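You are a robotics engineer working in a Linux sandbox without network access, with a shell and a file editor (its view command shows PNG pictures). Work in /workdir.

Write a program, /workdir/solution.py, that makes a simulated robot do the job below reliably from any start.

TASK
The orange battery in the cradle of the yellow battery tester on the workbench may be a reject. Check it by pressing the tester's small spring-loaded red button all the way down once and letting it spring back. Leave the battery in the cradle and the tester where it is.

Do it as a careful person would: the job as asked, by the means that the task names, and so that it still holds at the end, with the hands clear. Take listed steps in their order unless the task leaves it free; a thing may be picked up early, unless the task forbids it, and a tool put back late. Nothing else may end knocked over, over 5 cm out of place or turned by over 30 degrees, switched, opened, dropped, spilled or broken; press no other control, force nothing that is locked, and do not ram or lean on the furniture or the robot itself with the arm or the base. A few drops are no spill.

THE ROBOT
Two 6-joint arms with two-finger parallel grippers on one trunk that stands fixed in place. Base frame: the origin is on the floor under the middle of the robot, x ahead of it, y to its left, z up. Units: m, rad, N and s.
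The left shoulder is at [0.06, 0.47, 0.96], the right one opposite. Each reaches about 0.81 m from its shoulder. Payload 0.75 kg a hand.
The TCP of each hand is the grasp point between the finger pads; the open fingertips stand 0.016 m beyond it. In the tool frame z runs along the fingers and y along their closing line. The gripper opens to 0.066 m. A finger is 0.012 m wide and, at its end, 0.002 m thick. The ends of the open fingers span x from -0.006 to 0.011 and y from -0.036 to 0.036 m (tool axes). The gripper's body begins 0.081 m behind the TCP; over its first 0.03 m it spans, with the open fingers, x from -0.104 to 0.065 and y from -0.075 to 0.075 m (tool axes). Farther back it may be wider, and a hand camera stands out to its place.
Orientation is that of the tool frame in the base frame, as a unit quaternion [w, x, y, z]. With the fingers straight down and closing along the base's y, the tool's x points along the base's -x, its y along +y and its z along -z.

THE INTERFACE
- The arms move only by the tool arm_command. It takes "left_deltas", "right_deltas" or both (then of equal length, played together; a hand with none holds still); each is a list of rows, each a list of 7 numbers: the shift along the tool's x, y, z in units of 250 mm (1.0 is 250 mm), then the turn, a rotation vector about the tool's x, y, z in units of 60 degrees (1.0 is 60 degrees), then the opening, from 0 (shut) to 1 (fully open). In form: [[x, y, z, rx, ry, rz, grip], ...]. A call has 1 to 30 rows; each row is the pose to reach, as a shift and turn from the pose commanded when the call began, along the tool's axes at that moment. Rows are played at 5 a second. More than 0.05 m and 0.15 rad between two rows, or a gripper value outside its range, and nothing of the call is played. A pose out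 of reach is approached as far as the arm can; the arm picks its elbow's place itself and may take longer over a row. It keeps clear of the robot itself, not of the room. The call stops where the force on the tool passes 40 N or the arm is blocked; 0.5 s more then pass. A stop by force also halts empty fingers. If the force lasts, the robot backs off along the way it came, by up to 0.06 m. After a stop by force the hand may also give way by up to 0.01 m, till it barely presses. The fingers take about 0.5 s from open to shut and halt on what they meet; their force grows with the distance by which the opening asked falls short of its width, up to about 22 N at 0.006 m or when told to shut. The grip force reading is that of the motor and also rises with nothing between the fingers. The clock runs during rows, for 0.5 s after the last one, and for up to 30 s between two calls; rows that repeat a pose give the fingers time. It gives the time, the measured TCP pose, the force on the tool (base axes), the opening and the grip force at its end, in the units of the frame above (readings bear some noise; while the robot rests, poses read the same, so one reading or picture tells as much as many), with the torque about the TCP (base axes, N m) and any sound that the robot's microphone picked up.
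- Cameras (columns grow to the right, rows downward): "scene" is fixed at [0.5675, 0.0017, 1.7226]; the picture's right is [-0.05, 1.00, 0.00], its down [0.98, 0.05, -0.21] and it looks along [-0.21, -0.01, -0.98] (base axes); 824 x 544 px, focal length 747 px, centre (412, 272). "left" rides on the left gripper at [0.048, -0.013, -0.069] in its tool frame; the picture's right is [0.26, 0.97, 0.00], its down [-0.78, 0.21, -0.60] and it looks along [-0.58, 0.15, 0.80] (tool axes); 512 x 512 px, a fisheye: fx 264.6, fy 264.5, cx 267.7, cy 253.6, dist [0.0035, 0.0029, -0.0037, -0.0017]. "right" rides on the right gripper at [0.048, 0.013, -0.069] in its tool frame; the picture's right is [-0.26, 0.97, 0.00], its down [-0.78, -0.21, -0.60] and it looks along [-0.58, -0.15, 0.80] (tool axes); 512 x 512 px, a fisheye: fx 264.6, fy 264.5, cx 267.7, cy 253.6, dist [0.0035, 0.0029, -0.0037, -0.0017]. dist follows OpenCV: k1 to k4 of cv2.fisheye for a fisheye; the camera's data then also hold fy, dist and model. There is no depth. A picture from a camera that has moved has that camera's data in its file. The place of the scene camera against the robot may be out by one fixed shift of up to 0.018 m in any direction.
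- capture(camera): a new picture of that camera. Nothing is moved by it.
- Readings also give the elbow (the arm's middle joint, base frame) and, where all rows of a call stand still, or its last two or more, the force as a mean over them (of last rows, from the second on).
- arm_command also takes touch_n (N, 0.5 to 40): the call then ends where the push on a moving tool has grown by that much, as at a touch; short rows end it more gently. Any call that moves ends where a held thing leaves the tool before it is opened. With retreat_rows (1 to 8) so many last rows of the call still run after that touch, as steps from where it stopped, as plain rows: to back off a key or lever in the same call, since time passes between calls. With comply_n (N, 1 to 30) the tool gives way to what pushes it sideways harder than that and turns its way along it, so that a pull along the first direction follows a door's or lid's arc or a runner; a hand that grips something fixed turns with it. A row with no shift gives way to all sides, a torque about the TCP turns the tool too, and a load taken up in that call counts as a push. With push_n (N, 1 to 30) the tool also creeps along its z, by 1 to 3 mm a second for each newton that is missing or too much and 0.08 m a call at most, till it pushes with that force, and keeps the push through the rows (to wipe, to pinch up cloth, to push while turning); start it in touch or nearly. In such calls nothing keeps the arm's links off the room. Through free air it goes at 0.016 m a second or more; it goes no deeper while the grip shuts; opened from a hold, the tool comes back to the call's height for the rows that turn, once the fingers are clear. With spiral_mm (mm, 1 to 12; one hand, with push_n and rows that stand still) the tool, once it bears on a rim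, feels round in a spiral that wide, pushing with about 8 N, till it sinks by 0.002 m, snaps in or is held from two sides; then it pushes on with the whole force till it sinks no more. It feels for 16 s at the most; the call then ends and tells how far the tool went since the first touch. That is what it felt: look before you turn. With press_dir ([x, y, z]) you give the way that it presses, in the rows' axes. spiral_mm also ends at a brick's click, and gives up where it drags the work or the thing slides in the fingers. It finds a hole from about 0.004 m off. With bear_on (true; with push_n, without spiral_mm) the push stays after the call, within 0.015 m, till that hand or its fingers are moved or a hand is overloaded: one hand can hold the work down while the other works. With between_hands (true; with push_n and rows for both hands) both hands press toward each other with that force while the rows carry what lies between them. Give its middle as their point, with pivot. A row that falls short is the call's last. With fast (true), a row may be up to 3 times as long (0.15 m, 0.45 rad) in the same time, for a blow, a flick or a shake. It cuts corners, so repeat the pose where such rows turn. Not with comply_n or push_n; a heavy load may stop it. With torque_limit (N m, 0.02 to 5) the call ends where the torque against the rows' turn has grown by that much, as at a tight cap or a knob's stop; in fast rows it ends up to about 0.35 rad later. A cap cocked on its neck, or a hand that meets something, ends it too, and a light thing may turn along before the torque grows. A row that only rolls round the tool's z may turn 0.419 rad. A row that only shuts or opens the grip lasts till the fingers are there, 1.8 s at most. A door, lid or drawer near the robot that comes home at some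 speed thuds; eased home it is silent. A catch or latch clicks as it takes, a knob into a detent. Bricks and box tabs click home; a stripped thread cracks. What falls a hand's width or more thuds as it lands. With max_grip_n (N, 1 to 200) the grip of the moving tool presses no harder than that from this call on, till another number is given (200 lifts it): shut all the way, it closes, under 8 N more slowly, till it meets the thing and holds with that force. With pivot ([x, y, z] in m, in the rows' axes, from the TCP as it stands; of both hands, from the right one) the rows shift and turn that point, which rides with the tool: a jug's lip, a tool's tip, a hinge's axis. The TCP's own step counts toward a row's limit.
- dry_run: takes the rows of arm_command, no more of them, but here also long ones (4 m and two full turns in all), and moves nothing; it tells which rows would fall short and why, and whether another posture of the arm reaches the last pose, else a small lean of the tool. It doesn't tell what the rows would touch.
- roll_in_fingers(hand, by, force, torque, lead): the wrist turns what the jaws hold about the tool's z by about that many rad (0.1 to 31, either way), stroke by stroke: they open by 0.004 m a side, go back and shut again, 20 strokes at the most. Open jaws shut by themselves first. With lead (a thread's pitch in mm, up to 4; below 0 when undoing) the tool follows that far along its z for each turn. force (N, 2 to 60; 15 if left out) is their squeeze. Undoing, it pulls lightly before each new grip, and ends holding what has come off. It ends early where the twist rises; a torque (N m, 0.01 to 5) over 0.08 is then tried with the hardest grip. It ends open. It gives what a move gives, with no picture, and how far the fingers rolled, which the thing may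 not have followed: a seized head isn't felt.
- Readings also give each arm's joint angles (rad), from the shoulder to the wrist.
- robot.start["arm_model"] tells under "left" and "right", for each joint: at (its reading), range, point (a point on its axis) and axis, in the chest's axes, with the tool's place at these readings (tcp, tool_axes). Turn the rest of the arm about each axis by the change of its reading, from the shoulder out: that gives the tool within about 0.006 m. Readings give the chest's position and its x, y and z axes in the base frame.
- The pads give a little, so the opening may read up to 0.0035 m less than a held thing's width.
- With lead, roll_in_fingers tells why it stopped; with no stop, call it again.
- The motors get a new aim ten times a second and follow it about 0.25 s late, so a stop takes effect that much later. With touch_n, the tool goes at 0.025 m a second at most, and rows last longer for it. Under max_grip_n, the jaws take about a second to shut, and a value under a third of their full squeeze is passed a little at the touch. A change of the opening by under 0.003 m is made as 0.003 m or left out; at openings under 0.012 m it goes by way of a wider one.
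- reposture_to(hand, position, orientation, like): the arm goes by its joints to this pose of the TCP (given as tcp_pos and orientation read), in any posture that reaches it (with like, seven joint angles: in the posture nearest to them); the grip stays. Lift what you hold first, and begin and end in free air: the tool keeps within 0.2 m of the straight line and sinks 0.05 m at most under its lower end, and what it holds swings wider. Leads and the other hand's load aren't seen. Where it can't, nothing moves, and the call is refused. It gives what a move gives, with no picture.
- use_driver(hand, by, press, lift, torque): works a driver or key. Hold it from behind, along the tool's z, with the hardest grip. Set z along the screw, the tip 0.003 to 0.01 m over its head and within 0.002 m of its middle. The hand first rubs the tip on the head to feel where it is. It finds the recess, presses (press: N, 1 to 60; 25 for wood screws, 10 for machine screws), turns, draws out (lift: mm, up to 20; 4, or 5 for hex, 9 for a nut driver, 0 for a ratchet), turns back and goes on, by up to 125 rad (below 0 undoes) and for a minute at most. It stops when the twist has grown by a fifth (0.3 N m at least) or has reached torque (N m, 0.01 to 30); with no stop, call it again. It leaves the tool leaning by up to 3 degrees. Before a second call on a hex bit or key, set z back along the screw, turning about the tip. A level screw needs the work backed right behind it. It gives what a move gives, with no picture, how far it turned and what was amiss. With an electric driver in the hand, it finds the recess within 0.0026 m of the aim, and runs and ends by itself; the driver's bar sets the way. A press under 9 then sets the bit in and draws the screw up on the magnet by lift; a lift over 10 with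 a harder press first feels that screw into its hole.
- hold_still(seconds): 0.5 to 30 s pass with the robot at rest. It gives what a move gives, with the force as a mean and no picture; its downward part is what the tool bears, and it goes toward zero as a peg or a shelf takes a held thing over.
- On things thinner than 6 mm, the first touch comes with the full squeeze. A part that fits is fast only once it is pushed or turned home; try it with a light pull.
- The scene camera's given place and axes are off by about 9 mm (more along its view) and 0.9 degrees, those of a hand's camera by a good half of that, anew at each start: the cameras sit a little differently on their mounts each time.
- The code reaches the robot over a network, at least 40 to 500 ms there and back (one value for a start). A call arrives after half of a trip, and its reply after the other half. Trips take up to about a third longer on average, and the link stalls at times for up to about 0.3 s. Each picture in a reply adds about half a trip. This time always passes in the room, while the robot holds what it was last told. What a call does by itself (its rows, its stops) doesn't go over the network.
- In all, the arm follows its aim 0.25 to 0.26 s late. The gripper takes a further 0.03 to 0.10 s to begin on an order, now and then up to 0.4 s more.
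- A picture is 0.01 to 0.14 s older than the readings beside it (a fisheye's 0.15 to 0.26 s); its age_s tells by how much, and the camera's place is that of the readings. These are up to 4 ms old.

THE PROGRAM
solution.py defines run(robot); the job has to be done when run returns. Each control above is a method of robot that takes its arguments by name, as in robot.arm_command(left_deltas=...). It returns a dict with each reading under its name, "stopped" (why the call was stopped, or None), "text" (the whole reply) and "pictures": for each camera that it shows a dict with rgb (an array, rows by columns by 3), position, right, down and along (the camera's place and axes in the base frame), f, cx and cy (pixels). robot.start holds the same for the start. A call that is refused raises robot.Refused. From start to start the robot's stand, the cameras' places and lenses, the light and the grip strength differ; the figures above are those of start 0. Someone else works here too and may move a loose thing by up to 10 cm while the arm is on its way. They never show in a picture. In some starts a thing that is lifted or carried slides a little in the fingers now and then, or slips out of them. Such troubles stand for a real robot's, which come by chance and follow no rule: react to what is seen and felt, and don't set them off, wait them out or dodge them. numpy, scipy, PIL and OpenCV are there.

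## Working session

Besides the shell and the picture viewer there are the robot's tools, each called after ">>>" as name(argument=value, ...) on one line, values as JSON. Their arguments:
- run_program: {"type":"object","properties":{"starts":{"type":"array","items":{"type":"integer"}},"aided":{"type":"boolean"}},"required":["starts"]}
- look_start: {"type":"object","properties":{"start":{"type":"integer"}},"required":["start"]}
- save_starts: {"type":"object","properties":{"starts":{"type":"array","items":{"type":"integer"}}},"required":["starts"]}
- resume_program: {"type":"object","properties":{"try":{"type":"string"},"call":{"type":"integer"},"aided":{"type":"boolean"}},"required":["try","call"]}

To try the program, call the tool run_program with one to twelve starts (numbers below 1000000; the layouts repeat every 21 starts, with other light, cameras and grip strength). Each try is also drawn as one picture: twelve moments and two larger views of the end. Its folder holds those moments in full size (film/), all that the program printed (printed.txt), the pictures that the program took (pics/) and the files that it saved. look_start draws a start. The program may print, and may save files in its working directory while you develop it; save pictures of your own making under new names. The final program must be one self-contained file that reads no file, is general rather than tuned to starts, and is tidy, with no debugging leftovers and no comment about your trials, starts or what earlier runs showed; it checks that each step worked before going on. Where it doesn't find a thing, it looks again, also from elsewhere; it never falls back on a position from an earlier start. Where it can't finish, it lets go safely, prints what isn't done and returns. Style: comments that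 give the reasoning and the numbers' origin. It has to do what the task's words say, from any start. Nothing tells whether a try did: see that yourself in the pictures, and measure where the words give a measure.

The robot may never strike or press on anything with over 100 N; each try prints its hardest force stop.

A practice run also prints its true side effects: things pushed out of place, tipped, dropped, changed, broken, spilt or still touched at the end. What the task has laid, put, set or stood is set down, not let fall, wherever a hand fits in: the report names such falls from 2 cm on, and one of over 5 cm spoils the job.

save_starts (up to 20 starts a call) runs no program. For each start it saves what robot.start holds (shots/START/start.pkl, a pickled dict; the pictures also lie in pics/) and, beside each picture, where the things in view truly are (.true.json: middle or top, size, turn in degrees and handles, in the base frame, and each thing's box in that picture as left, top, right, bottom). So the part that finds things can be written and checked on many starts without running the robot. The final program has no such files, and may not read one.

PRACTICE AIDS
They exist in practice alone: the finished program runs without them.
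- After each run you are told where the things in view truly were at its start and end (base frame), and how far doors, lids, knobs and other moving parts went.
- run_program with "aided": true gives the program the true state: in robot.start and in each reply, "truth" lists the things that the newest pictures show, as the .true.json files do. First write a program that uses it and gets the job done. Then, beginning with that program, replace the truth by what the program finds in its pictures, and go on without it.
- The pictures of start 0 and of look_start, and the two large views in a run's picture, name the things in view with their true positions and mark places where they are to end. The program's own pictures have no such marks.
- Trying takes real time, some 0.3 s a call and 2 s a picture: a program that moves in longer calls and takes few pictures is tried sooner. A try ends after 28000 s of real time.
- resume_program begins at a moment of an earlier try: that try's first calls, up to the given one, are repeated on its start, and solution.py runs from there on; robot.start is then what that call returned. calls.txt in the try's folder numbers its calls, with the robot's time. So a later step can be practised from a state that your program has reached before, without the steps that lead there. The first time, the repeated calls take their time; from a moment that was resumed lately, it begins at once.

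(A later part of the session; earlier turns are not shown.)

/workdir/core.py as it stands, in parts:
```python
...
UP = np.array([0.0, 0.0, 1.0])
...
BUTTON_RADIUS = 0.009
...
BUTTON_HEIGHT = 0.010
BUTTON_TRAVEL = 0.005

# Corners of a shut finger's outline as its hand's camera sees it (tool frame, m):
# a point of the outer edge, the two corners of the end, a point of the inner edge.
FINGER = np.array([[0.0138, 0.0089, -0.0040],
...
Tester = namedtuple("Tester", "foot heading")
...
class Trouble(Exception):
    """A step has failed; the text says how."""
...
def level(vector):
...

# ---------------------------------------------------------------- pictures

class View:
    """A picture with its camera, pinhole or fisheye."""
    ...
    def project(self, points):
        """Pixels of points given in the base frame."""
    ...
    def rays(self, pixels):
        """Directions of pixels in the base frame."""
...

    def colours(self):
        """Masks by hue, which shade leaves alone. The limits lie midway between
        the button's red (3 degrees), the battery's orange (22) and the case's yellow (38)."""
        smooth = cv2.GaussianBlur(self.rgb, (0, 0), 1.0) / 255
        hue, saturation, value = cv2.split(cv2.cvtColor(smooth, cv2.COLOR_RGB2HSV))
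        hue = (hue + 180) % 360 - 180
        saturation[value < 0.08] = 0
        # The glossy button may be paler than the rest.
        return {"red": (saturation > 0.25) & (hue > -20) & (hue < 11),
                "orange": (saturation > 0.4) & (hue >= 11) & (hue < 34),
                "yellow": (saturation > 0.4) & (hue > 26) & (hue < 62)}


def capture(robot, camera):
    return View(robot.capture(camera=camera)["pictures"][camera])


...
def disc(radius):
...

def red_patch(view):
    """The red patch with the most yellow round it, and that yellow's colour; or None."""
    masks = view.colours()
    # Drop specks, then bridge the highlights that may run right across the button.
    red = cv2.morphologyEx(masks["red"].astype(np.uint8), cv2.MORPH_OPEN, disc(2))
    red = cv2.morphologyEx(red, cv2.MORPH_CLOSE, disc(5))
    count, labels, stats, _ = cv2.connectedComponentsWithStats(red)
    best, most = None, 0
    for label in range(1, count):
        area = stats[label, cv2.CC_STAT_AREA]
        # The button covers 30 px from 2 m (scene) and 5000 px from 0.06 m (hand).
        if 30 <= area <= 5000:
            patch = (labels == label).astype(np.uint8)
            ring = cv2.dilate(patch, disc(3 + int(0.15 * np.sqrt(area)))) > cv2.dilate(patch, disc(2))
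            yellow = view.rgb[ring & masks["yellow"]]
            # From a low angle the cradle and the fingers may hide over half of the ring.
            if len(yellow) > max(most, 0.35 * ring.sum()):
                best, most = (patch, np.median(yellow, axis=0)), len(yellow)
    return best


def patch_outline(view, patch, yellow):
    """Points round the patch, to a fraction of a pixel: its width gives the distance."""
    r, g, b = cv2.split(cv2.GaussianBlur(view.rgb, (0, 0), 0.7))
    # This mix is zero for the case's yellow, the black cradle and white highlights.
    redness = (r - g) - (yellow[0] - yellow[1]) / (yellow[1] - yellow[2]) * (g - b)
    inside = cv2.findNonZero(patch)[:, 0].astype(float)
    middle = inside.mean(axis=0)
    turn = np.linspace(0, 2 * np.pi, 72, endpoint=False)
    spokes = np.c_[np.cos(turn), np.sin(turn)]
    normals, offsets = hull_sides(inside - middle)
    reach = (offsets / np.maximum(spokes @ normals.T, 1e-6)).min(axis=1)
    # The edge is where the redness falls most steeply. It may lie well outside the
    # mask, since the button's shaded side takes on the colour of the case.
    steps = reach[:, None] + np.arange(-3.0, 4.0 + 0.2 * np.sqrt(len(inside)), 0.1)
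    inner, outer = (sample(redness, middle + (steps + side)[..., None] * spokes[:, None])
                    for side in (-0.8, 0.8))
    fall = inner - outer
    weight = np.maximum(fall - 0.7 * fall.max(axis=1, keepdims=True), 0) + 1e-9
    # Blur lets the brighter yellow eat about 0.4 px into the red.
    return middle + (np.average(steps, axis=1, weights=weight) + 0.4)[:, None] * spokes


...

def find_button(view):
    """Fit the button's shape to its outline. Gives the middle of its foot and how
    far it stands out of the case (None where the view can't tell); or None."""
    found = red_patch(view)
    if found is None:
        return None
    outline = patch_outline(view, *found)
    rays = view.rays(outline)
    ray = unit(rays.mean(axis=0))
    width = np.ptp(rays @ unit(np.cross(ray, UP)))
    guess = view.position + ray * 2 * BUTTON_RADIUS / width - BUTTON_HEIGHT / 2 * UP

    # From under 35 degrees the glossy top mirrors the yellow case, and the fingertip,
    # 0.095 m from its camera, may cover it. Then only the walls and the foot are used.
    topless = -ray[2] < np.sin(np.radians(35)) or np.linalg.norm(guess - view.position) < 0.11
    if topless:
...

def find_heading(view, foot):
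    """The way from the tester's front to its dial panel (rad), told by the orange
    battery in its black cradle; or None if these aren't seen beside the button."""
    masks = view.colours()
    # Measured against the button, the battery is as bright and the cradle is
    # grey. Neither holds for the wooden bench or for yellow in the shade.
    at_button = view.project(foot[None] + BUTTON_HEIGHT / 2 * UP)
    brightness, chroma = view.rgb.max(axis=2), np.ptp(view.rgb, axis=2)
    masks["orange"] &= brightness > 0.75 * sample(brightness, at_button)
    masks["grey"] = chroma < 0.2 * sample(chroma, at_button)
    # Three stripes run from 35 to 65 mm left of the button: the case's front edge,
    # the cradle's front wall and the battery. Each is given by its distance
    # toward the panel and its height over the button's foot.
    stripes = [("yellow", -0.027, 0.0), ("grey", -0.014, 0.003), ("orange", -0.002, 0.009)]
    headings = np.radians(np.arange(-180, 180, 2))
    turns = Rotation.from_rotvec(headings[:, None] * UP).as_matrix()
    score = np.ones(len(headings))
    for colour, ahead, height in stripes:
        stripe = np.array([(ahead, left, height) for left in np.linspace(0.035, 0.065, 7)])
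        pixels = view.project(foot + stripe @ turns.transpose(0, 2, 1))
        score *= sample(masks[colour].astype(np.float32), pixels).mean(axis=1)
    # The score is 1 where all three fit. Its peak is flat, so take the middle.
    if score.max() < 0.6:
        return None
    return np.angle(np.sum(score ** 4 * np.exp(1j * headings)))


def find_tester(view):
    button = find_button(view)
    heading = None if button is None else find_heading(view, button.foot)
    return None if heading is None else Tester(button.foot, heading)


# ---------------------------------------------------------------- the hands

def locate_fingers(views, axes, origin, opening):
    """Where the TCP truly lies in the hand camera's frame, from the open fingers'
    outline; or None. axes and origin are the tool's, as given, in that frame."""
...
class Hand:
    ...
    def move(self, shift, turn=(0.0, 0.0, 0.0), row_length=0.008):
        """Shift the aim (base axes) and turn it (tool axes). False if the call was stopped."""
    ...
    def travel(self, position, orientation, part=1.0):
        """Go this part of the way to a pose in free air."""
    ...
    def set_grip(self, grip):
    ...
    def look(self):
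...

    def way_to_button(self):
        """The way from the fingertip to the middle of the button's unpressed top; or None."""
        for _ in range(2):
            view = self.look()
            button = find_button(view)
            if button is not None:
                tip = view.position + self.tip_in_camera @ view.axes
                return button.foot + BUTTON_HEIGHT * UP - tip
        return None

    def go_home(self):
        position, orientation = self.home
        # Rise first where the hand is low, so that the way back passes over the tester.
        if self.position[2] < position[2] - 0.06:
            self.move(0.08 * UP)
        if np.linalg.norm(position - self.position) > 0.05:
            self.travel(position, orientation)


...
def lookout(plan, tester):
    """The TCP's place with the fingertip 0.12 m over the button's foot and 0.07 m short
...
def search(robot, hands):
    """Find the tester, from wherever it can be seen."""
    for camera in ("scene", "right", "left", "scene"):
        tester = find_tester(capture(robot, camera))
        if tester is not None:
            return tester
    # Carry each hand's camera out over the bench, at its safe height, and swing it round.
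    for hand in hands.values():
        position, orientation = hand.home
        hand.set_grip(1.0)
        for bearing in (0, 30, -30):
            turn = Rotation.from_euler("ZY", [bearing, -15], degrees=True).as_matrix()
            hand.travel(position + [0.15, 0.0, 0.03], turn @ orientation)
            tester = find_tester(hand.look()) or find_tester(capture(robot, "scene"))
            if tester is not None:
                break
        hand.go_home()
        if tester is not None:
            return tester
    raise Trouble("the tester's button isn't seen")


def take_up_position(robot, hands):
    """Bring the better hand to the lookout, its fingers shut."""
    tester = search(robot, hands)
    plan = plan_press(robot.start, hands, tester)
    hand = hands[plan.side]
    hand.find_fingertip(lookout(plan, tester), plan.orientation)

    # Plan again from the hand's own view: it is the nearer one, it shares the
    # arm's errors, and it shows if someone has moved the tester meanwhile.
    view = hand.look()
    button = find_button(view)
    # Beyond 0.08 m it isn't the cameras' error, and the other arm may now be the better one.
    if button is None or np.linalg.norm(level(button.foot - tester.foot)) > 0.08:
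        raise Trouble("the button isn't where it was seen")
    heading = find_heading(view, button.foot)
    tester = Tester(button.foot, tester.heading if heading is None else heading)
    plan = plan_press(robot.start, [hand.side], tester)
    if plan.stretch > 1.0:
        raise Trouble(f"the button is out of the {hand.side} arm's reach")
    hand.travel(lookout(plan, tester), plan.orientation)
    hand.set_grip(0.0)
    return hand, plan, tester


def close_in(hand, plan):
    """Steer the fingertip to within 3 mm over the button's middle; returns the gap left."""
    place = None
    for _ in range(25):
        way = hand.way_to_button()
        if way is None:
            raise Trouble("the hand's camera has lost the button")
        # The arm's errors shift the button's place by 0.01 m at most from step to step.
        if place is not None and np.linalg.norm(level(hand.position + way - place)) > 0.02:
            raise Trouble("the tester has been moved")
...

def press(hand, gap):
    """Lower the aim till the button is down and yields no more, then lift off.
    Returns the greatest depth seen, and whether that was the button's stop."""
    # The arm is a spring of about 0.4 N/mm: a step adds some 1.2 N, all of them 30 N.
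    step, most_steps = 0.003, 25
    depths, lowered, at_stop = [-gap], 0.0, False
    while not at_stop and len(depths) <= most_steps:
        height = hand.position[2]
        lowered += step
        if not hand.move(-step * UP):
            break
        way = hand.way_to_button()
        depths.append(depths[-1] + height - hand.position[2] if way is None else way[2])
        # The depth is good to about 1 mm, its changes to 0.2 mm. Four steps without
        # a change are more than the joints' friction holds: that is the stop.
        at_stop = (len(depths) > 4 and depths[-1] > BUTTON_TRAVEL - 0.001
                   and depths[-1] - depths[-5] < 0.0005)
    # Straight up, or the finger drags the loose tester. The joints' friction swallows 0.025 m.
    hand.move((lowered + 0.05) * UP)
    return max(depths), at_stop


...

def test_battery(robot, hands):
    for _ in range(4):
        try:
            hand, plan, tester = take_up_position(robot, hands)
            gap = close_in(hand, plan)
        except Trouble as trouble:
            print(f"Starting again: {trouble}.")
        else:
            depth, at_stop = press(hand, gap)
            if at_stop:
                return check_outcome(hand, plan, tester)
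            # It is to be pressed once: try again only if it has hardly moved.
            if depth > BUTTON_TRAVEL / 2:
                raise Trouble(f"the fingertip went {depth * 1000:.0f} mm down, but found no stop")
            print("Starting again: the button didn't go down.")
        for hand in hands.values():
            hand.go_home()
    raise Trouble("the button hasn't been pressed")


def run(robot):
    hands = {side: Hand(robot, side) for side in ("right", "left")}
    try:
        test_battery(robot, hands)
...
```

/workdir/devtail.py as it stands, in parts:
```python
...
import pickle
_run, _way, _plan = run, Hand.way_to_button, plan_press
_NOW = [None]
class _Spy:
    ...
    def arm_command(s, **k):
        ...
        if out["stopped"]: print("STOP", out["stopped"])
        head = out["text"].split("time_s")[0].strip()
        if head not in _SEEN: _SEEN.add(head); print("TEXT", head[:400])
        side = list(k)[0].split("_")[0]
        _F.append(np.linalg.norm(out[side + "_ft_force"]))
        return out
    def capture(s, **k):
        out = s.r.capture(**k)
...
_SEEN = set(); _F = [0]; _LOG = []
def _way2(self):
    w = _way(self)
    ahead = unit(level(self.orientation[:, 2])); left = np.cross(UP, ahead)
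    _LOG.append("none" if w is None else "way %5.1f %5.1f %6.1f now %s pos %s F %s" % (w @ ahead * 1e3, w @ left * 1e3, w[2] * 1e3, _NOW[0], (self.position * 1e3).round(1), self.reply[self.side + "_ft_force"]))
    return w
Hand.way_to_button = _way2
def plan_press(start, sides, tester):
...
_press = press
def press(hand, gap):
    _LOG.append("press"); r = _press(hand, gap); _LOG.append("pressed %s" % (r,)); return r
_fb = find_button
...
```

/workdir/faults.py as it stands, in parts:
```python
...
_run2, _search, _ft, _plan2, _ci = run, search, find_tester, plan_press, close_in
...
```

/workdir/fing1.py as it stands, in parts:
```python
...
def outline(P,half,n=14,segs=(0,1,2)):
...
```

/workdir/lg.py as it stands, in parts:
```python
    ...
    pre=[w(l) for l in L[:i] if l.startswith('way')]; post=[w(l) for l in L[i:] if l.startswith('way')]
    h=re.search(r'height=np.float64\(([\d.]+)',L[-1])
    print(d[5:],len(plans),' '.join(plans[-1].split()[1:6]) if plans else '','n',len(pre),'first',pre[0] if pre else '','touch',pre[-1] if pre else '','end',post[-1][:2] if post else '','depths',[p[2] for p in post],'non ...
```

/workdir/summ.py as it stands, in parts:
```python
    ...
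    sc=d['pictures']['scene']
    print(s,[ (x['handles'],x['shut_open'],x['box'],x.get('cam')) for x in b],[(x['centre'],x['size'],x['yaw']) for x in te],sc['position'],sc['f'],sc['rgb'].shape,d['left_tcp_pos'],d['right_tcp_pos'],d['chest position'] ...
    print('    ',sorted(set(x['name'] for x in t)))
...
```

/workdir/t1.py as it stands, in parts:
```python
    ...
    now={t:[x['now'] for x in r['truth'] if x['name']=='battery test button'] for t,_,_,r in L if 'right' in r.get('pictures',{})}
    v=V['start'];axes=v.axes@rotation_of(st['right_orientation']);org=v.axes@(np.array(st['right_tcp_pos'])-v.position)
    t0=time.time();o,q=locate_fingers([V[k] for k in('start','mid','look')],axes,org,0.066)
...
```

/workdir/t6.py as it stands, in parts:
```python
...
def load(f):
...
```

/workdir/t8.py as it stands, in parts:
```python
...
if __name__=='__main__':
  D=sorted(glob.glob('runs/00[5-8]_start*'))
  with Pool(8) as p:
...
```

View /workdir/m0.png

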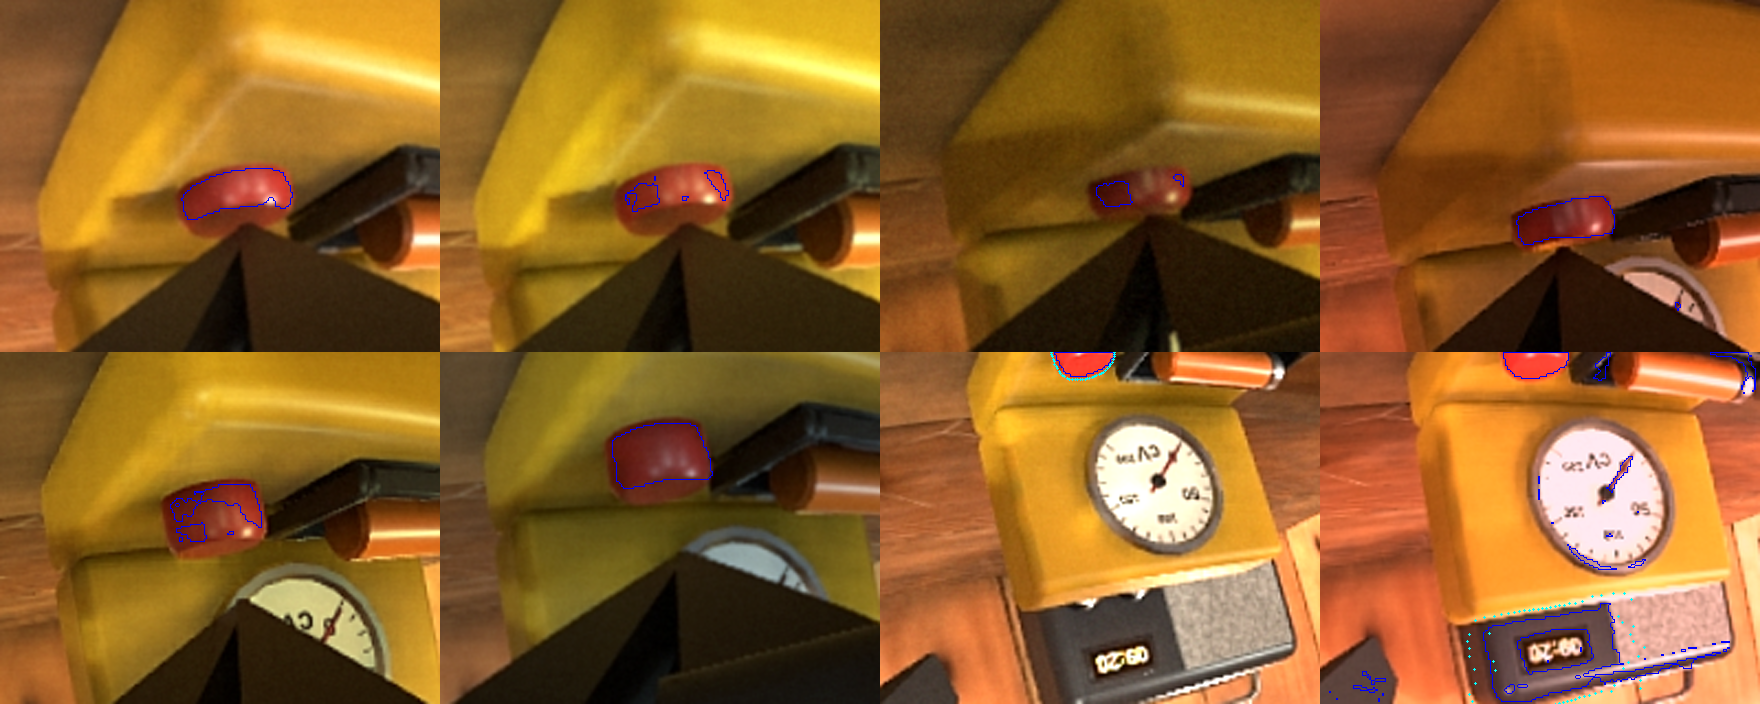

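```bash
cd /workdir && python3 - <<'EOF'
s=open('core.py').read()
def rep(a,b):
    global s
    assert a in s, a
    s=s.replace(a,b)
def between(a,b,new):
    global s
    i=s.index(a); j=s.index(b,i); s=s[:i]+new+s[j:]

between('    def colours(self):','def capture(','''    def colours(self):
        """Masks by hue, which shade leaves alone. The button's red lies at 5 degrees,
        the battery's orange at 22 and the case's yellow at 36; glare turns the
        battery yellower and shade the case redder, so those two overlap."""
        smooth = cv2.GaussianBlur(self.rgb, (0, 0), 1.0) / 255
        hue, saturation, value = cv2.split(cv2.cvtColor(smooth, cv2.COLOR_RGB2HSV))
        hue = (hue + 180) % 360 - 180
        coloured = (saturation > 0.4) & (value > 0.08)
        return {"red": coloured & (hue > -20) & (hue < 13),
                "orange": coloured & (hue >= 13) & (hue < 34),
                "yellow": coloured & (hue > 26) & (hue < 62)}


''')
between('def red_patch(','def patch_outline(','''def red_patches(view):
    """The red patches that are ringed by yellow, best first, each with that yellow's colour."""
    masks = view.colours()
    # Drop specks, then bridge the pale highlights that may run right across the button.
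    red = cv2.morphologyEx(masks["red"].astype(np.uint8), cv2.MORPH_OPEN, disc(2))
    red = cv2.morphologyEx(red, cv2.MORPH_CLOSE, disc(5)) & ~masks["yellow"]
    count, labels, stats, _ = cv2.connectedComponentsWithStats(red)
    found = []
    for label in range(1, count):
        area = stats[label, cv2.CC_STAT_AREA]
        # The button covers 30 px from 2 m (scene) and 5000 px from 0.06 m (hand).
        if 30 <= area <= 5000:
            patch = (labels == label).astype(np.uint8)
            ring = cv2.dilate(patch, disc(3 + int(0.15 * np.sqrt(area)))) > cv2.dilate(patch, disc(2))
            share = masks["yellow"][ring].mean()
            # From a low angle the cradle and the fingers may hide over half of the ring.
            if share > 0.35:
                found.append((share, patch, np.median(view.rgb[ring & masks["yellow"]], axis=0)))
    return [(patch, yellow) for _, patch, yellow in sorted(found, key=lambda item: -item[0])]


''')
between('def find_button(','    rays = view.rays(outline)','''def fit_button(view, outline):
    """Fit the button's shape to an outline. Gives the middle of its foot and how
    far it stands out of the case (None where the view can't tell); or None."""
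''')
rep('''def find_heading(''','''def buttons_in(view):
    for patch, yellow in red_patches(view):
        button = fit_button(view, patch_outline(view, patch, yellow))
        if button is not None:
            yield button


def find_button(view, near, within):
    """The button, if it is seen within so many metres of the expected place; or None."""
    return next((b for b in buttons_in(view) if np.linalg.norm(b.foot - near) < within), None)


def find_heading(''')
between('def find_tester(','# ------','''def find_tester(view):
    """The red button that has the cradle with the orange battery beside it; or None."""
    for button in buttons_in(view):
        heading = find_heading(view, button.foot)
        if heading is not None:
            return Tester(button.foot, heading)
    return None


''')
between('    def way_to_button(','    def go_home(','''    def sight(self, foot):
        """The button's foot, sought near the given one, and the fingertip,
        both from the same picture; or None."""
        for _ in range(2):
            view = self.look()
            # The arm's errors shift it by about 0.01 m from one pose to the next.
            button = find_button(view, foot, 0.03)
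            if button is not None:
                return button.foot, view.position + self.tip_in_camera @ view.axes
        return None

''')
between('    # Carry each hand','            tester = find_tester(hand.look())','''    # Carry each hand's camera out over the bench at its safe starting height. Swing
    # it toward the middle, so that the fingers hide something else each time.
    for hand in hands.values():
        position, orientation = hand.home
        hand.set_grip(1.0)
        for bearing in (0, 25, 50):
            turn = Rotation.from_euler("ZY", [-np.sign(position[1]) * bearing, -30], degrees=True)
            hand.travel(position + [0.12, 0.0, 0.0], turn.as_matrix() @ orientation)
''')
between('    button = find_button(view)\n    # Beyond','    heading = find_heading(view, button.foot)\n    tester = Tester','''    # Beyond 0.09 m it isn't the cameras' error, and the other arm may now be the better one.
    button = find_button(view, tester.foot, 0.09)
    if button is None:
        raise Trouble("the button isn't where it was seen")
''')
between('def close_in(','def run(','''def close_in(hand, plan, foot):
    """Steer the fingertip to within 3 mm over the button's middle.
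    Returns the button's foot as seen from there, and the gap that is left."""
    feet = []
    for _ in range(25):
        sight = hand.sight(foot)
        if sight is None:
            raise Trouble("the button is hidden or has been moved")
        foot, tip = sight
        feet.append(foot)
        # Close by, the arm's errors hardly change, so two sights can outvote a bad one.
        if len(feet) > 3:
            foot = np.median(feet[-3:], axis=0)
        gap = tip[2] - foot[2] - BUTTON_HEIGHT
        # Aim 1 mm short, since the soft arm slides outward when it presses.
        aside = level(foot - tip) - 0.001 * plan.ahead
        miss, overshoot = np.linalg.norm(aside), max(-aside @ plan.ahead, 0.0)

        # Come from short and above. A step back is risky low down: the shoulder
        # sticks while the elbow bends, and the tip drops by up to 3 times that step.
        if gap > 0.07:
            shift = aside - 0.02 * plan.ahead - (gap - 0.05) * UP
        elif gap > 0.035:
            shift = aside - 0.004 * plan.ahead - (gap - 0.027) * UP
        elif miss > 0.0025 and gap > 0.006 + 3 * overshoot:
            shift = 0.8 * aside - 0.001 * UP
        elif miss > 2 / 3 * BUTTON_RADIUS:
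            raise Trouble("the fingertip came down beside the button's middle")
        elif gap > 0.003:
            shift = 0.5 * aside - max(0.003, 0.4 * gap) * UP
        else:
            return foot, gap
        if not hand.move(shift):
            raise Trouble("the arm was stopped over the button")
    raise Trouble("the fingertip doesn't settle over the button")


def press(hand, foot, gap):
    """Lower the aim till the button is down and yields no more, then lift off.
    Returns the depth reached, and whether that was the button's stop."""
    # The arm is a spring of about 0.4 N/mm: a step adds some 1.2 N, all of them 30 N.
    step, most_steps = 0.003, 25
    top = hand.position[2] - gap
    depths, at_stop = [-gap], False
    while not at_stop and len(depths) <= most_steps and hand.move(-step * UP):
        depths.append(top - hand.position[2])
        # Friction in the joints may hold up two steps. Under 1 mm in four is a stop,
        # and a picture tells whether it is the button's.
        if len(depths) > 4 and depths[-1] - depths[-5] < 0.001:
            sight = hand.sight(foot)
            seen = depths[-1] if sight is None else sight[0][2] + BUTTON_HEIGHT - sight[1][2]
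            at_stop = seen > FULL_DEPTH
    # Straight up, or the finger drags the loose tester. The joints' friction swallows 0.025 m.
    hand.move((step * len(depths) + 0.05) * UP)
    return max(depths), at_stop


def check_outcome(hand, plan, tester):
    """Look from the lookout again: tester in place, button up, battery in its cradle."""
    # The button's height shows only from steeply enough above.
    for rise in (0.0, 0.02, 0.04):
        hand.travel(lookout(plan, tester) + rise * UP, plan.orientation)
        view = hand.look()
        button = find_button(view, tester.foot, 0.03)
        if button is not None and button.height is not None:
            break
    else:
        raise Trouble("the button was pressed, but isn't seen in its place afterwards")
    if button.height < BUTTON_HEIGHT - BUTTON_TRAVEL / 2:
        raise Trouble("the button was pressed, but hasn't sprung back")
    if find_heading(view, button.foot) is None and find_tester(capture(hand.robot, "scene")) is None:
        raise Trouble("the button was pressed, but the battery isn't seen in its cradle")


def check_battery(robot, hands):
    for _ in range(4):
        try:
            hand, plan, tester = take_up_position(robot, hands)
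            foot, gap = close_in(hand, plan, tester.foot)
        except Trouble as trouble:
            print(f"Backing off: {trouble}.")
        else:
            depth, at_stop = press(hand, foot, gap)
            if at_stop:
                check_outcome(hand, plan, tester)
                return
            # It is to be pressed once: don't try again if it may have been down.
            if depth > FULL_DEPTH:
                raise Trouble("the button seems to have gone down, but its stop wasn't confirmed")
            print("Backing off: the button didn't go down.")
        for hand in hands.values():
            hand.go_home()
    raise Trouble("the button hasn't been pressed")


''')
rep("test_battery(robot, hands)\n        print","check_battery(robot, hands)\n        print")
rep('''BUTTON_TRAVEL = 0.005
''','''BUTTON_TRAVEL = 0.005
# Depths are measured to about 1 mm, so from here on the button may be at its stop.
FULL_DEPTH = BUTTON_TRAVEL - 0.001
''')
open('core.py','w').write(s)
EOF
cat > t9.py <<'EOF'
import glob,numpy as np,sys,pickle,json,copy
from multiprocessing import Pool
from t6 import load
from core import *
CASTS=[(1,1,1),(1,1.05,0.95),(1,1.0,0.85),(0.96,1.05,1.1),(1.05,0.96,0.97),(1.5,1.5,1.5),(0.5,0.5,0.5)]
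def job(d):
    fs=sorted(glob.glob(d+'/pics/*right.png'))
    if d.endswith('008_start25'): fs=sorted(glob.glob(d+'/pics/*left.png'))
    V=[v for v in map(load,fs) if v.position[2]<1.02]
    if not V: return None
    V=V[1:16:2]; out=[]
    ref=np.median([b.foot for b in (next(buttons_in(v),None) for v in V) if b],0)
    for c in CASTS:
        row=[]
        for v in V:
            w=copy.copy(v); w.rgb=(v.rgb*np.float32(c)).clip(0,255); b=find_button(w,ref,0.03)
            row.append(np.full(3,np.nan) if b is None else b.foot*1e3)
        out.append(row)
    out=np.array(out); return d,np.linalg.norm(out-np.nanmedian(out[0],0),axis=2)
def job2(s):
    d=pickle.load(open(f'shots/{s}/start.pkl','rb'))
    B=np.array([x for x in json.load(open(f'shots/{s}/pics/000_scene.true.json'))['things'] if x['name']=='battery test button'][0]['handles'][0])-[0,0,0.01]
    V=[View(d['pictures'][c]) for c in('right','left')]
    for c in CASTS:
        w=View(d['pictures']['scene']); w.rgb=(w.rgb*np.float32(c)).clip(0,255); V.append(w)
    return [np.nan if t is None else np.linalg.norm(t.foot-B)*1e3 for t in map(find_tester,V)]
if __name__=='__main__':
  np.set_printoptions(precision=1,suppress=True,linewidth=200)
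  D=sorted(glob.glob('runs/00[4-8]_start*'))
  with Pool(2) as p:
        R=[r for r in p.map(job,D) if r]
        E=np.concatenate([r[1] for r in R],1)
        print(E.shape,'none',np.isnan(E).sum(1),'mean',np.nanmean(E,1),'>5',(E>5).sum(1),'max',np.nanmax(E,1),[(r[0][5:],np.argwhere(~(r[1]<5)).tolist()) for r in R if not (r[1]<5).all()])
        E=np.array(p.map(job2,range(40)));print('shots',np.isfinite(E).sum(0),np.nanmax(E,0).round())
EOF
time python3 t9.py
```

```text
(7, 267) none [0 0 0 0 0 0 0] mean [0.9 0.9 0.9 0.9 0.9 1.1 1. ] >5 [0 0 0 0 0 0 2] max [ 4.4  4.4  4.4  4.4  4.4  4.4 19.8] [('004_start14', [[6, 6], [6, 7]])]
shots [14 26 40 40 40 40 40 35 40] [ 40. 253.  61.  59.  59.  60.  65.  42.  61.]
real	0m46.944s
user	1m30.283s
sys	0m0.933s
```

```bash
cd /workdir && python3 - <<'EOF'
import pickle,json
from core import *
np.set_printoptions(precision=3,suppress=True,linewidth=200)
T=[];Z=[]
for s in range(40):
    d=pickle.load(open(f'shots/{s}/start.pkl','rb')); Z.append(d['right_tcp_pos']+d['left_tcp_pos'])
    B=np.array([x for x in json.load(open(f'shots/{s}/pics/000_scene.true.json'))['things'] if x['name']=='battery test button'][0]['handles'][0])-[0,0,0.01]
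    v=View(d['pictures']['left']); t=find_tester(v)
    if t and np.linalg.norm(t.foot-B)>0.045:
        print(s,t.foot-B,np.degrees(t.heading)); c=v.project(t.foot).astype(int)
        im=cv2.resize(v.rgb.astype(np.uint8)[c[1]-40:c[1]+40,c[0]-30:c[0]+50,::-1],None,fx=4,fy=4,interpolation=cv2.INTER_CUBIC)
        for q in patch_outline(v,*red_patches(v)[0]): cv2.circle(im,tuple(((q-c+[30,40]+.5)*4).astype(int)),1,(255,255,0),-1)
        T.append(im)
print(np.min(Z,0),np.max(Z,0))
cv2.imwrite('m0.png',np.hstack(T[:6]))
EOF
```

```text
17 [ 0.109 -0.042 -0.067] 5.386386304259778
24 [ 0.205 -0.087 -0.119] -7.0873106508496715
29 [-0.019 -0.041  0.015] 0.35476215091945684
33 [ 0.093 -0.063 -0.061] 3.666639770914581
35 [ 0.048  0.001 -0.002] 2.4939767957955996
[ 0.261 -0.198  1.093  0.262  0.077  1.093] [ 0.313 -0.1    1.148  0.28   0.126  1.131]
```

View /workdir/m0.png

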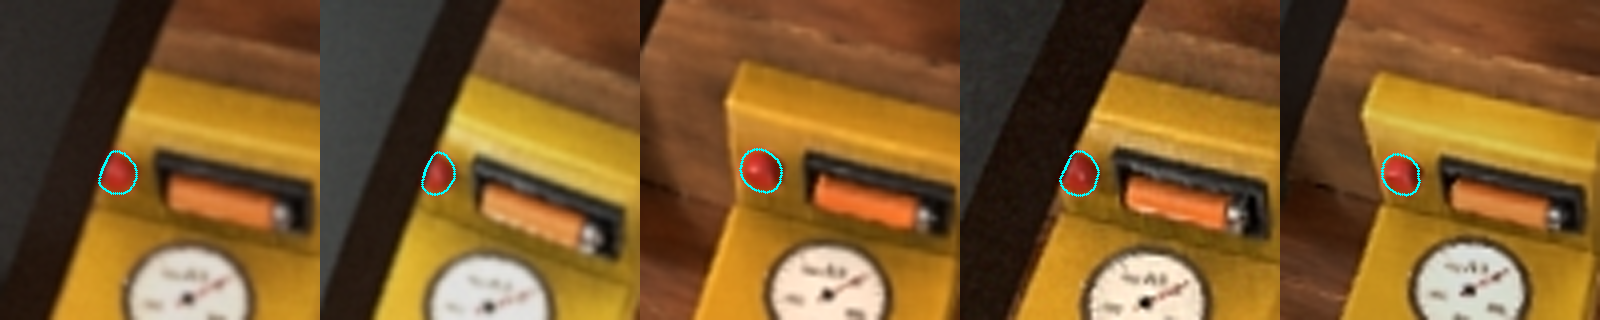

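```bash
cd /workdir && python3 - <<'EOF'
import pickle,json,glob
import numpy as np
from t6 import load
src=open('core.py').read().replace("return [(patch, yellow) for _, patch, yellow in sorted(found, key=lambda item: -item[0])]","return sorted(found, key=lambda item: -item[0])")
g={};exec(src,g)
def info(v):
    f=g['red_patches'](v); return (int(f[0][1].sum()),round(float(f[0][0]),2)) if f else None
D=[pickle.load(open(f'shots/{s}/start.pkl','rb')) for s in range(40)]
print('scene',sorted(info(g['View'](d['pictures']['scene'])) for d in D)[::8], min(info(g['View'](d['pictures']['scene']))[1] for d in D))
print('left',[(s,info(g['View'](D[s]['pictures']['left']))) for s in range(40)])
R=[]
for d in sorted(glob.glob('runs/00[5-8]_start*')):
    if d.endswith(('24','25','29')): continue
    for v in map(load,sorted(glob.glob(d+'/pics/*right.png'))):
        if v.position[2]<1.11 and v.position[0]>0.42: R.append(info(v))
R=np.array([r for r in R if r])
for lo,hi in((0,200),(200,300),(300,400),(400,500),(500,600),(600,800),(800,5000)):
    m=(R[:,0]>=lo)&(R[:,0]<hi); print(lo,hi,m.sum(),np.sort(R[m,1])[:6])
EOF
```

```text
scene [(96, 1.0), (185, 1.0), (195, 0.99), (204, 1.0), (220, 1.0)] 0.92
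left [(0, (71, 0.56)), (1, (74, 0.52)), (2, None), (3, None), (4, (37, 0.71)), (5, (37, 0.85)), (6, (66, 0.44)), (7, None), (8, None), (9, None), (10, (42, 0.8)), (11, (32, 0.79)), (12, None), (13, (47, 0.89)), (14, (32, 0.52)), (15, (48, 0.89)), (16, (37, 0.74)), (17, (51, 0.62)), (18, (37, 0.79)), (19, (50, 0.8)), (20, (39, 0.88)), (21, (63, 0.37)), (22, (49, 0.9)), (23, (48, 0.98)), (24, (30, 0.5)), (25, (35, 0.76)), (26, (34, 0.88)), (27, (76, 0.39)), (28, None), (29, (39, 0.66)), (30, None), (31, (47, 0.93)), (32, (37, 0.74)), (33, (49, 0.64)), (34, (47, 0.83)), (35, (32, 0.73)), (36, (58, 0.96)), (37, (34, 0.71)), (38, (48, 0.9)), (39, (54, 0.6))]
0 200 0 []
200 300 4 [0.89 0.93 1.   1.  ]
300 400 32 [0.95 0.96 0.96 0.96 0.97 0.97]
400 500 54 [0.9  0.92 0.95 0.97 0.98 0.99]
500 600 36 [0.7  0.7  0.71 0.71 0.73 0.73]
600 800 52 [0.7  0.7  0.7  0.71 0.72 0.72]
800 5000 346 [0.64 0.66 0.66 0.68 0.69 0.7 ]
```

```bash
cd /workdir && python3 - <<'EOF'
s=open('core.py').read()
a='''            # From a low angle the cradle and the fingers may hide over half of the ring.
            if share > 0.35:
'''
assert a in s
s=s.replace(a,'''            # From afar the ring has to be whole: a partly hidden button would seem smaller,
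            # and so farther off. Within 0.17 m (400 px) the cradle and fingertip cut into it.
            if share > (0.8 if area < 400 else 0.4):
''')
open('core.py','w').write(s)
s=open('devtail.py').read()
s=s.replace("Hand.way_to_button, plan","Hand.sight, plan").replace("def _way2(self):\n    w = _way(self)","def _way2(self, foot):\n    out = _way(self, foot); w = None if out is None else out[0] + BUTTON_HEIGHT * UP - out[1]").replace("    return w\nHand.way_to_button = _way2","    return out\nHand.sight = _way2")
s=s.replace("def press(hand, gap):","def press(hand, foot, gap):").replace("_press(hand, gap)","_press(hand, foot, gap)")
s=s.replace("def find_button(view):\n    b = _fb(view)","def find_button(view, *a):\n    b = _fb(view, *a)")
s=s.replace('''        head = out["text"].split("time_s")[0].strip()
        if head not in _SEEN: _SEEN.add(head); print("TEXT", head[:400])
''','')
s=s.replace('''        return out
    def capture''','''        if "press" in _LOG and not _LOG[-1].startswith("pressed") and not any(l.startswith("pressed") for l in _LOG): _LOG.append("z %.1f F %s" % (out[side + "_tcp_pos"][2] * 1e3, out[side + "_ft_force"]))
        return out
    def capture''')
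open('devtail.py','w').write(s)
s=open('faults.py').read()
s=s.replace("def close_in(hand, plan):\n            g = _ci(hand, plan)","def close_in(hand, plan, foot):\n            g = _ci(hand, plan, foot)")
open('faults.py','w').write(s)
s=open('lg.py').read()
s=s.replace("    h=re.search","    z=[float(l.split()[1]) for l in L if l.startswith('z ')][:-1]\n    h=re.search").replace("'none',","'dz',[round(a-b,1) for a,b in zip(z,z[1:])],'none',")
open('lg.py','w').write(s)
EOF
python3 t9.py; cat core.py devtail.py faults.py > solution.py && python3 -c "import solution"
```

```text
(7, 267) none [0 0 0 0 1 0 1] mean [0.9 0.9 0.9 0.9 0.9 1.1 0.9] >5 [0 0 0 0 0 0 1] max [ 4.4  4.4  4.4  4.4  4.4  4.4 10.2] [('004_start14', [[4, 7], [6, 6], [6, 7]])]
shots [11 11 40 40 40 40 39 35 40] [40. 32. 61. 59. 59. 60. 65. 42. 61.]
```

>>> run_program(starts=[25,37,26,31,38], aided=true)

```text
start 25: the program ran to its end; ended at 52 s after 40 calls; force stops 0; side effects: none; picture: runs/009_start25/film.png
truly, at the start (base frame, m): battery test button middle [0.589, -0.027, 0.933], slid to -0.0 (shut 0.0, open 0.005); vice handle middle [0.32, 0.28, 0.975], turned to 0.0 degrees (shut 0.0, open 360.0); vice jaw middle [0.423, 0.28, 0.974], slid to 0.0 (shut 0.0, open 0.043); rechargeable battery middle [0.455, -0.1, 0.907], turned -180.0 degrees; rechargeable battery middle [0.455, -0.16, 0.907], turned -180.0 degrees; rechargeable battery middle [0.455, -0.22, 0.907], turned -180.0 degrees; rechargeable battery middle [0.587, 0.025, 0.936], turned 90.0 degrees; battery tester middle [0.605, 0.01, 0.95], turned -90.0 degrees; charger switch middle [0.604, -0.247, 0.943], turned to -0.0 degrees (shut 0.0, open 50.0); battery charger middle [0.63, -0.2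, 0.932], turned -90.0 degrees
truly, at the end (base frame, m): battery test button middle [0.589, -0.027, 0.933], slid to -0.0 (shut 0.0, open 0.005); vice handle middle [0.32, 0.28, 0.975], turned to 0.0 degrees (shut 0.0, open 360.0); vice jaw middle [0.423, 0.28, 0.974], slid to 0.0 (shut 0.0, open 0.043); rechargeable battery middle [0.455, -0.1, 0.907], turned -180.0 degrees; rechargeable battery middle [0.455, -0.16, 0.907], turned -180.0 degrees; rechargeable battery middle [0.455, -0.22, 0.907], turned -180.0 degrees; rechargeable battery middle [0.587, 0.025, 0.936], turned 90.0 degrees; battery tester middle [0.605, 0.01, 0.95], turned -90.0 degrees; charger switch middle [0.604, -0.247, 0.943], turned to -0.0 degrees (shut 0.0, open 50.0); battery charger middle [0.63, -0.2, 0.932], turned -90.0 degrees
truly, parts that move: battery test button slides from 0 (shut) to 5 (open) mm: -0 at the start, -0 to 5 on the way, -0 at the end; vice handle turns from 0 (shut) to 360 (open) degrees: 0 at the start, 0 to 0 on the way, 0 at the end; vice jaw slides from 0 (shut) to 43 (open) mm: 0 at the start, 0 to 0 on the way, 0 at the end; charger switch turns from 0 (shut) to 50 (open) degrees: -0 at the start, -0 to -0 on the way, -0 at the end; driver drawer slides from 0 (shut) to 330 (open) mm: 0 at the start, 0 to 0 on the way, 0 at the end; radio tuning knob turns from 0 (shut) to 270 (open) degrees: 0 at the start, 0 to 0 on the way, 0 at the end; radio volume knob turns from 0 (shut) to 270 (open) degrees: 0 at the start, 0 to 0 on the way, 0 at the end; wrench drawer slides from 0 (shut) to 330 (open) mm: 0 at the start, 0 to 0 on the way, 0 at the end
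MODE 25 5
Done: the button went down to its stop once and sprang back.

start 37: the program ran to its end; ended at 76 s after 77 calls; force stops 0; side effects: none; picture: runs/009_start37/film.png
truly, at the start (base frame, m): battery test button middle [0.639, -0.027, 0.933], slid to -0.0 (shut 0.0, open 0.005); vice handle middle [0.37, 0.28, 0.975], turned to 0.0 degrees (shut 0.0, open 360.0); vice jaw middle [0.473, 0.28, 0.974], slid to 0.0 (shut 0.0, open 0.043); rechargeable battery middle [0.505, -0.1, 0.907], turned -180.0 degrees; rechargeable battery middle [0.505, -0.16, 0.907], turned -180.0 degrees; rechargeable battery middle [0.505, -0.22, 0.907], turned -180.0 degrees; rechargeable battery middle [0.637, 0.025, 0.936], turned 90.0 degrees; charger switch middle [0.654, -0.247, 0.943], turned to -0.0 degrees (shut 0.0, open 50.0); battery tester middle [0.655, 0.01, 0.95], turned -90.0 degrees
truly, at the end (base frame, m): battery test button middle [0.639, -0.027, 0.933], slid to -0.0 (shut 0.0, open 0.005); vice handle middle [0.37, 0.28, 0.975], turned to 0.0 degrees (shut 0.0, open 360.0); vice jaw middle [0.473, 0.28, 0.974], slid to 0.0 (shut 0.0, open 0.043); rechargeable battery middle [0.505, -0.1, 0.907], turned -180.0 degrees; rechargeable battery middle [0.505, -0.16, 0.907], turned -180.0 degrees; rechargeable battery middle [0.505, -0.22, 0.907], turned -180.0 degrees; rechargeable battery middle [0.637, 0.025, 0.936], turned 90.0 degrees; charger switch middle [0.654, -0.247, 0.943], turned to -0.0 degrees (shut 0.0, open 50.0); battery tester middle [0.655, 0.01, 0.95], turned -90.0 degrees
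truly, parts that move: battery test button slides from 0 (shut) to 5 (open) mm: -0 at the start, -0 to 5 on the way, -0 at the end; vice handle turns from 0 (shut) to 360 (open) degrees: 0 at the start, 0 to 0 on the way, 0 at the end; vice jaw slides from 0 (shut) to 43 (open) mm: 0 at the start, 0 to 0 on the way, 0 at the end; charger switch turns from 0 (shut) to 50 (open) degrees: -0 at the start, -0 to -0 on the way, -0 at the end; driver drawer slides from 0 (shut) to 330 (open) mm: 0 at the start, 0 to 0 on the way, 0 at the end; wrench drawer slides from 0 (shut) to 330 (open) mm: 0 at the start, 0 to 0 on the way, 0 at the end; radio tuning knob turns from 0 (shut) to 270 (open) degrees: 0 at the start, 0 to 0 on the way, 0 at the end; radio volume knob turns from 0 (shut) to 270 (open) degrees: 0 at the start, 0 to 0 on the way, 0 at the end
MODE 37 7
Backing off: the tester's button isn't seen.
Done: the button went down to its stop once and sprang back.

start 26: the program ran to its end; ended at 57 s after 52 calls; force stops 0; side effects: none; picture: runs/009_start26/film.png
truly, at the start (base frame, m): battery test button middle [0.639, -0.027, 0.933], slid to -0.0 (shut 0.0, open 0.005); vice handle middle [0.37, 0.28, 0.975], turned to 0.0 degrees (shut 0.0, open 360.0); rechargeable battery middle [0.505, -0.1, 0.907], turned -180.0 degrees; rechargeable battery middle [0.505, -0.16, 0.907], turned -180.0 degrees; vice jaw middle [0.473, 0.28, 0.974], slid to 0.0 (shut 0.0, open 0.043); rechargeable battery middle [0.505, -0.22, 0.907], turned -180.0 degrees; rechargeable battery middle [0.637, 0.025, 0.936], turned 90.0 degrees; battery tester middle [0.655, 0.01, 0.95], turned -90.0 degrees; charger switch middle [0.654, -0.247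, 0.943], turned to -0.0 degrees (shut 0.0, open 50.0)
truly, at the end (base frame, m): battery test button middle [0.639, -0.027, 0.933], slid to -0.0 (shut 0.0, open 0.005); vice handle middle [0.37, 0.28, 0.975], turned to 0.0 degrees (shut 0.0, open 360.0); rechargeable battery middle [0.505, -0.1, 0.907], turned -180.0 degrees; rechargeable battery middle [0.505, -0.16, 0.907], turned -180.0 degrees; vice jaw middle [0.473, 0.28, 0.974], slid to 0.0 (shut 0.0, open 0.043); rechargeable battery middle [0.505, -0.22, 0.907], turned -180.0 degrees; rechargeable battery middle [0.637, 0.025, 0.936], turned 90.0 degrees; battery tester middle [0.655, 0.01, 0.95], turned -90.0 degrees
truly, parts that move: battery test button slides from 0 (shut) to 5 (open) mm: -0 at the start, -0 to 5 on the way, -0 at the end; vice handle turns from 0 (shut) to 360 (open) degrees: 0 at the start, 0 to 0 on the way, 0 at the end; vice jaw slides from 0 (shut) to 43 (open) mm: 0 at the start, 0 to 0 on the way, 0 at the end; charger switch turns from 0 (shut) to 50 (open) degrees: -0 at the start, -0 to -0 on the way, -0 at the end; driver drawer slides from 0 (shut) to 330 (open) mm: 0 at the start, 0 to 0 on the way, 0 at the end; wrench drawer slides from 0 (shut) to 330 (open) mm: 0 at the start, 0 to 0 on the way, 0 at the end; radio tuning knob turns from 0 (shut) to 270 (open) degrees: 0 at the start, 0 to 0 on the way, 0 at the end; radio volume knob turns from 0 (shut) to 270 (open) degrees: 0 at the start, 0 to 0 on the way, 0 at the end
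MODE 26 6
Done: the button went down to its stop once and sprang back.

start 31: the program ran to its end; ended at 49 s after 41 calls; force stops 0; side effects: none; picture: runs/009_start31/film.png
truly, at the start (base frame, m): battery test button middle [0.589, -0.027, 0.933], slid to -0.0 (shut 0.0, open 0.005); vice handle middle [0.32, 0.28, 0.975], turned to 0.0 degrees (shut 0.0, open 360.0); rechargeable battery middle [0.455, -0.16, 0.907], turned -180.0 degrees; rechargeable battery middle [0.455, -0.22, 0.907], turned -180.0 degrees; rechargeable battery middle [0.455, -0.1, 0.907], turned -180.0 degrees; vice jaw middle [0.423, 0.28, 0.974], slid to 0.0 (shut 0.0, open 0.043); charger switch middle [0.604, -0.247, 0.943], turned to -0.0 degrees (shut 0.0, open 50.0); rechargeable battery middle [0.587, 0.025, 0.936], turned 90.0 degrees; battery charger middle [0.63, -0.2, 0.932], turned -90.0 degrees; sanding block middle [0.475, -0.47, 0.915], turned -180.0 degrees; battery tester middle [0.605, 0.01, 0.95], turned -90.0 degrees; driver drawer middle [0.574, 0.093, 0.777], slid to 0.0 (shut 0.0, open 0.33)
truly, at the end (base frame, m): battery test button middle [0.589, -0.027, 0.933], slid to -0.0 (shut 0.0, open 0.005); vice handle middle [0.32, 0.28, 0.975], turned to 0.0 degrees (shut 0.0, open 360.0); rechargeable battery middle [0.455, -0.16, 0.907], turned -180.0 degrees; rechargeable battery middle [0.455, -0.22, 0.907], turned -180.0 degrees; rechargeable battery middle [0.455, -0.1, 0.907], turned -180.0 degrees; vice jaw middle [0.423, 0.28, 0.974], slid to 0.0 (shut 0.0, open 0.043); charger switch middle [0.604, -0.247, 0.943], turned to -0.0 degrees (shut 0.0, open 50.0); rechargeable battery middle [0.587, 0.025, 0.936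], turned 90.0 degrees; battery charger middle [0.63, -0.2, 0.932], turned -90.0 degrees; sanding block middle [0.475, -0.47, 0.915], turned -180.0 degrees; battery tester middle [0.605, 0.01, 0.95], turned -90.0 degrees; driver drawer middle [0.574, 0.093, 0.777], slid to 0.0 (shut 0.0, open 0.33)
truly, parts that move: battery test button slides from 0 (shut) to 5 (open) mm: -0 at the start, -0 to 5 on the way, -0 at the end; vice handle turns from 0 (shut) to 360 (open) degrees: 0 at the start, 0 to 0 on the way, 0 at the end; vice jaw slides from 0 (shut) to 43 (open) mm: 0 at the start, 0 to 0 on the way, 0 at the end; charger switch turns from 0 (shut) to 50 (open) degrees: -0 at the start, -0 to -0 on the way, -0 at the end; driver drawer slides from 0 (shut) to 330 (open) mm: 0 at the start, 0 to 0 on the way, 0 at the end; radio tuning knob turns from 0 (shut) to 270 (open) degrees: 0 at the start, 0 to 0 on the way, 0 at the end; radio volume knob turns from 0 (shut) to 270 (open) degrees: 0 at the start, 0 to 0 on the way, 0 at the end; wrench drawer slides from 0 (shut) to 330 (open) mm: 0 at the start, 0 to 0 on the way, 0 at the end
MODE 31 1
Done: the button went down to its stop once and sprang back.

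start 38: the program ran to its end; ended at 108 s after 72 calls; force stops 0; side effects: none; picture: runs/009_start38/film.png
truly, at the start (base frame, m): battery test button middle [0.589, -0.027, 0.933], slid to -0.0 (shut 0.0, open 0.005); vice handle middle [0.32, 0.28, 0.975], turned to 0.0 degrees (shut 0.0, open 360.0); rechargeable battery middle [0.455, -0.16, 0.907], turned -180.0 degrees; rechargeable battery middle [0.455, -0.22, 0.907], turned -180.0 degrees; rechargeable battery middle [0.455, -0.1, 0.907], turned -180.0 degrees; vice jaw middle [0.423, 0.28, 0.974], slid to 0.0 (shut 0.0, open 0.043); charger switch middle [0.604, -0.247, 0.943], turned to -0.0 degrees (shut 0.0, open 50.0); rechargeable battery middle [0.587, 0.025, 0.936], turned 90.0 degrees; battery tester middle [0.605, 0.01, 0.95], turned -90.0 degrees; battery charger middle [0.63, -0.2, 0.932], turned -90.0 degrees; sanding block middle [0.475, -0.47, 0.915], turned -180.0 degrees; driver drawer middle [0.574, 0.093, 0.777], slid to 0.0 (shut 0.0, open 0.33)
truly, at the end (base frame, m): battery test button middle [0.589, -0.027, 0.933], slid to -0.0 (shut 0.0, open 0.005); vice handle middle [0.32, 0.28, 0.975], turned to 0.0 degrees (shut 0.0, open 360.0); rechargeable battery middle [0.455, -0.16, 0.907], turned -180.0 degrees; rechargeable battery middle [0.455, -0.22, 0.907], turned -180.0 degrees; rechargeable battery middle [0.455, -0.1, 0.907], turned -180.0 degrees; vice jaw middle [0.423, 0.28, 0.974], slid to 0.0 (shut 0.0, open 0.043); charger switch middle [0.604, -0.247, 0.943], turned to -0.0 degrees (shut 0.0, open 50.0); rechargeable battery middle [0.587, 0.025, 0.936], turned 90.0 degrees; battery tester middle [0.605, 0.01, 0.95], turned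 -90.0 degrees; battery charger middle [0.63, -0.2, 0.932], turned -90.0 degrees; sanding block middle [0.475, -0.47, 0.915], turned -180.0 degrees; driver drawer middle [0.574, 0.093, 0.777], slid to 0.0 (shut 0.0, open 0.33)
truly, parts that move: battery test button slides from 0 (shut) to 5 (open) mm: -0 at the start, -0 to 5 on the way, -0 at the end; vice handle turns from 0 (shut) to 360 (open) degrees: 0 at the start, 0 to 0 on the way, 0 at the end; vice jaw slides from 0 (shut) to 43 (open) mm: 0 at the start, 0 to 0 on the way, 0 at the end; charger switch turns from 0 (shut) to 50 (open) degrees: -0 at the start, -0 to -0 on the way, -0 at the end; driver drawer slides from 0 (shut) to 330 (open) mm: 0 at the start, 0 to 0 on the way, 0 at the end; wrench drawer slides from 0 (shut) to 330 (open) mm: 0 at the start, 0 to 0 on the way, 0 at the end; radio tuning knob turns from 0 (shut) to 270 (open) degrees: 0 at the start, 0 to 0 on the way, 0 at the end; radio volume knob turns from 0 (shut) to 270 (open) degrees: 0 at the start, 0 to 0 on the way, 0 at the end
MODE 38 8
Backing off: injected.
Done: the button went down to its stop once and sprang back.
```

```bash
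cd /workdir && python3 lg.py 009
```

```text
009_start25 2 left lean 55 bearing -34 n 8 first [66.4, -2.4, -108.8] touch [2.5, 0.5, -1.7] end [1.2, 2.0] depths [5.7] dz [0.5, 1.1, 1.9, 1.0, 0.0, 0.1, 0.0, 0.1] none 0 h 9.0 30
009_start26 2 right lean 60 bearing 38 n 9 first [51.9, -0.5, -98.5] touch [-0.0, -0.6, -2.3] end [-5.2, -1.5] depths [5.2] dz [0.6, 1.2, 1.0, 1.1, 0.6, 0.8, 0.2, 0.0, 0.1, 0.2] none 0 h 9.9 27
009_start31 2 right lean 46 bearing 39 n 9 first [73.2, -2.3, -109.6] touch [0.8, -1.2, -1.3] end [-2.6, -1.8] depths [6.2] dz [0.5, 1.8, 1.3, 1.3, 0.1, 0.1, 0.0, -0.1] none 0 h 9.4 26
009_start37 2 right lean 57 bearing 36 n 10 first [60.2, 5.1, -101.6] touch [0.7, -0.3, -2.3] end [-2.1, -1.3] depths [6.0] dz [1.2, 0.4, 1.9, 1.3, 1.2, 0.0, 0.1, 0.1, 0.6] none 0 h 10.1 30
009_start38 4 right lean 49 bearing 39 n 18 first [60.3, 4.4, -110.2] touch [1.1, 0.3, -2.7] end [-2.8, 1.2] depths [6.3] dz [0.7, 1.6, 1.0, 1.0, 1.5, 0.2, 0.2, 0.0, 0.3] none 0 h 9.4 24
```

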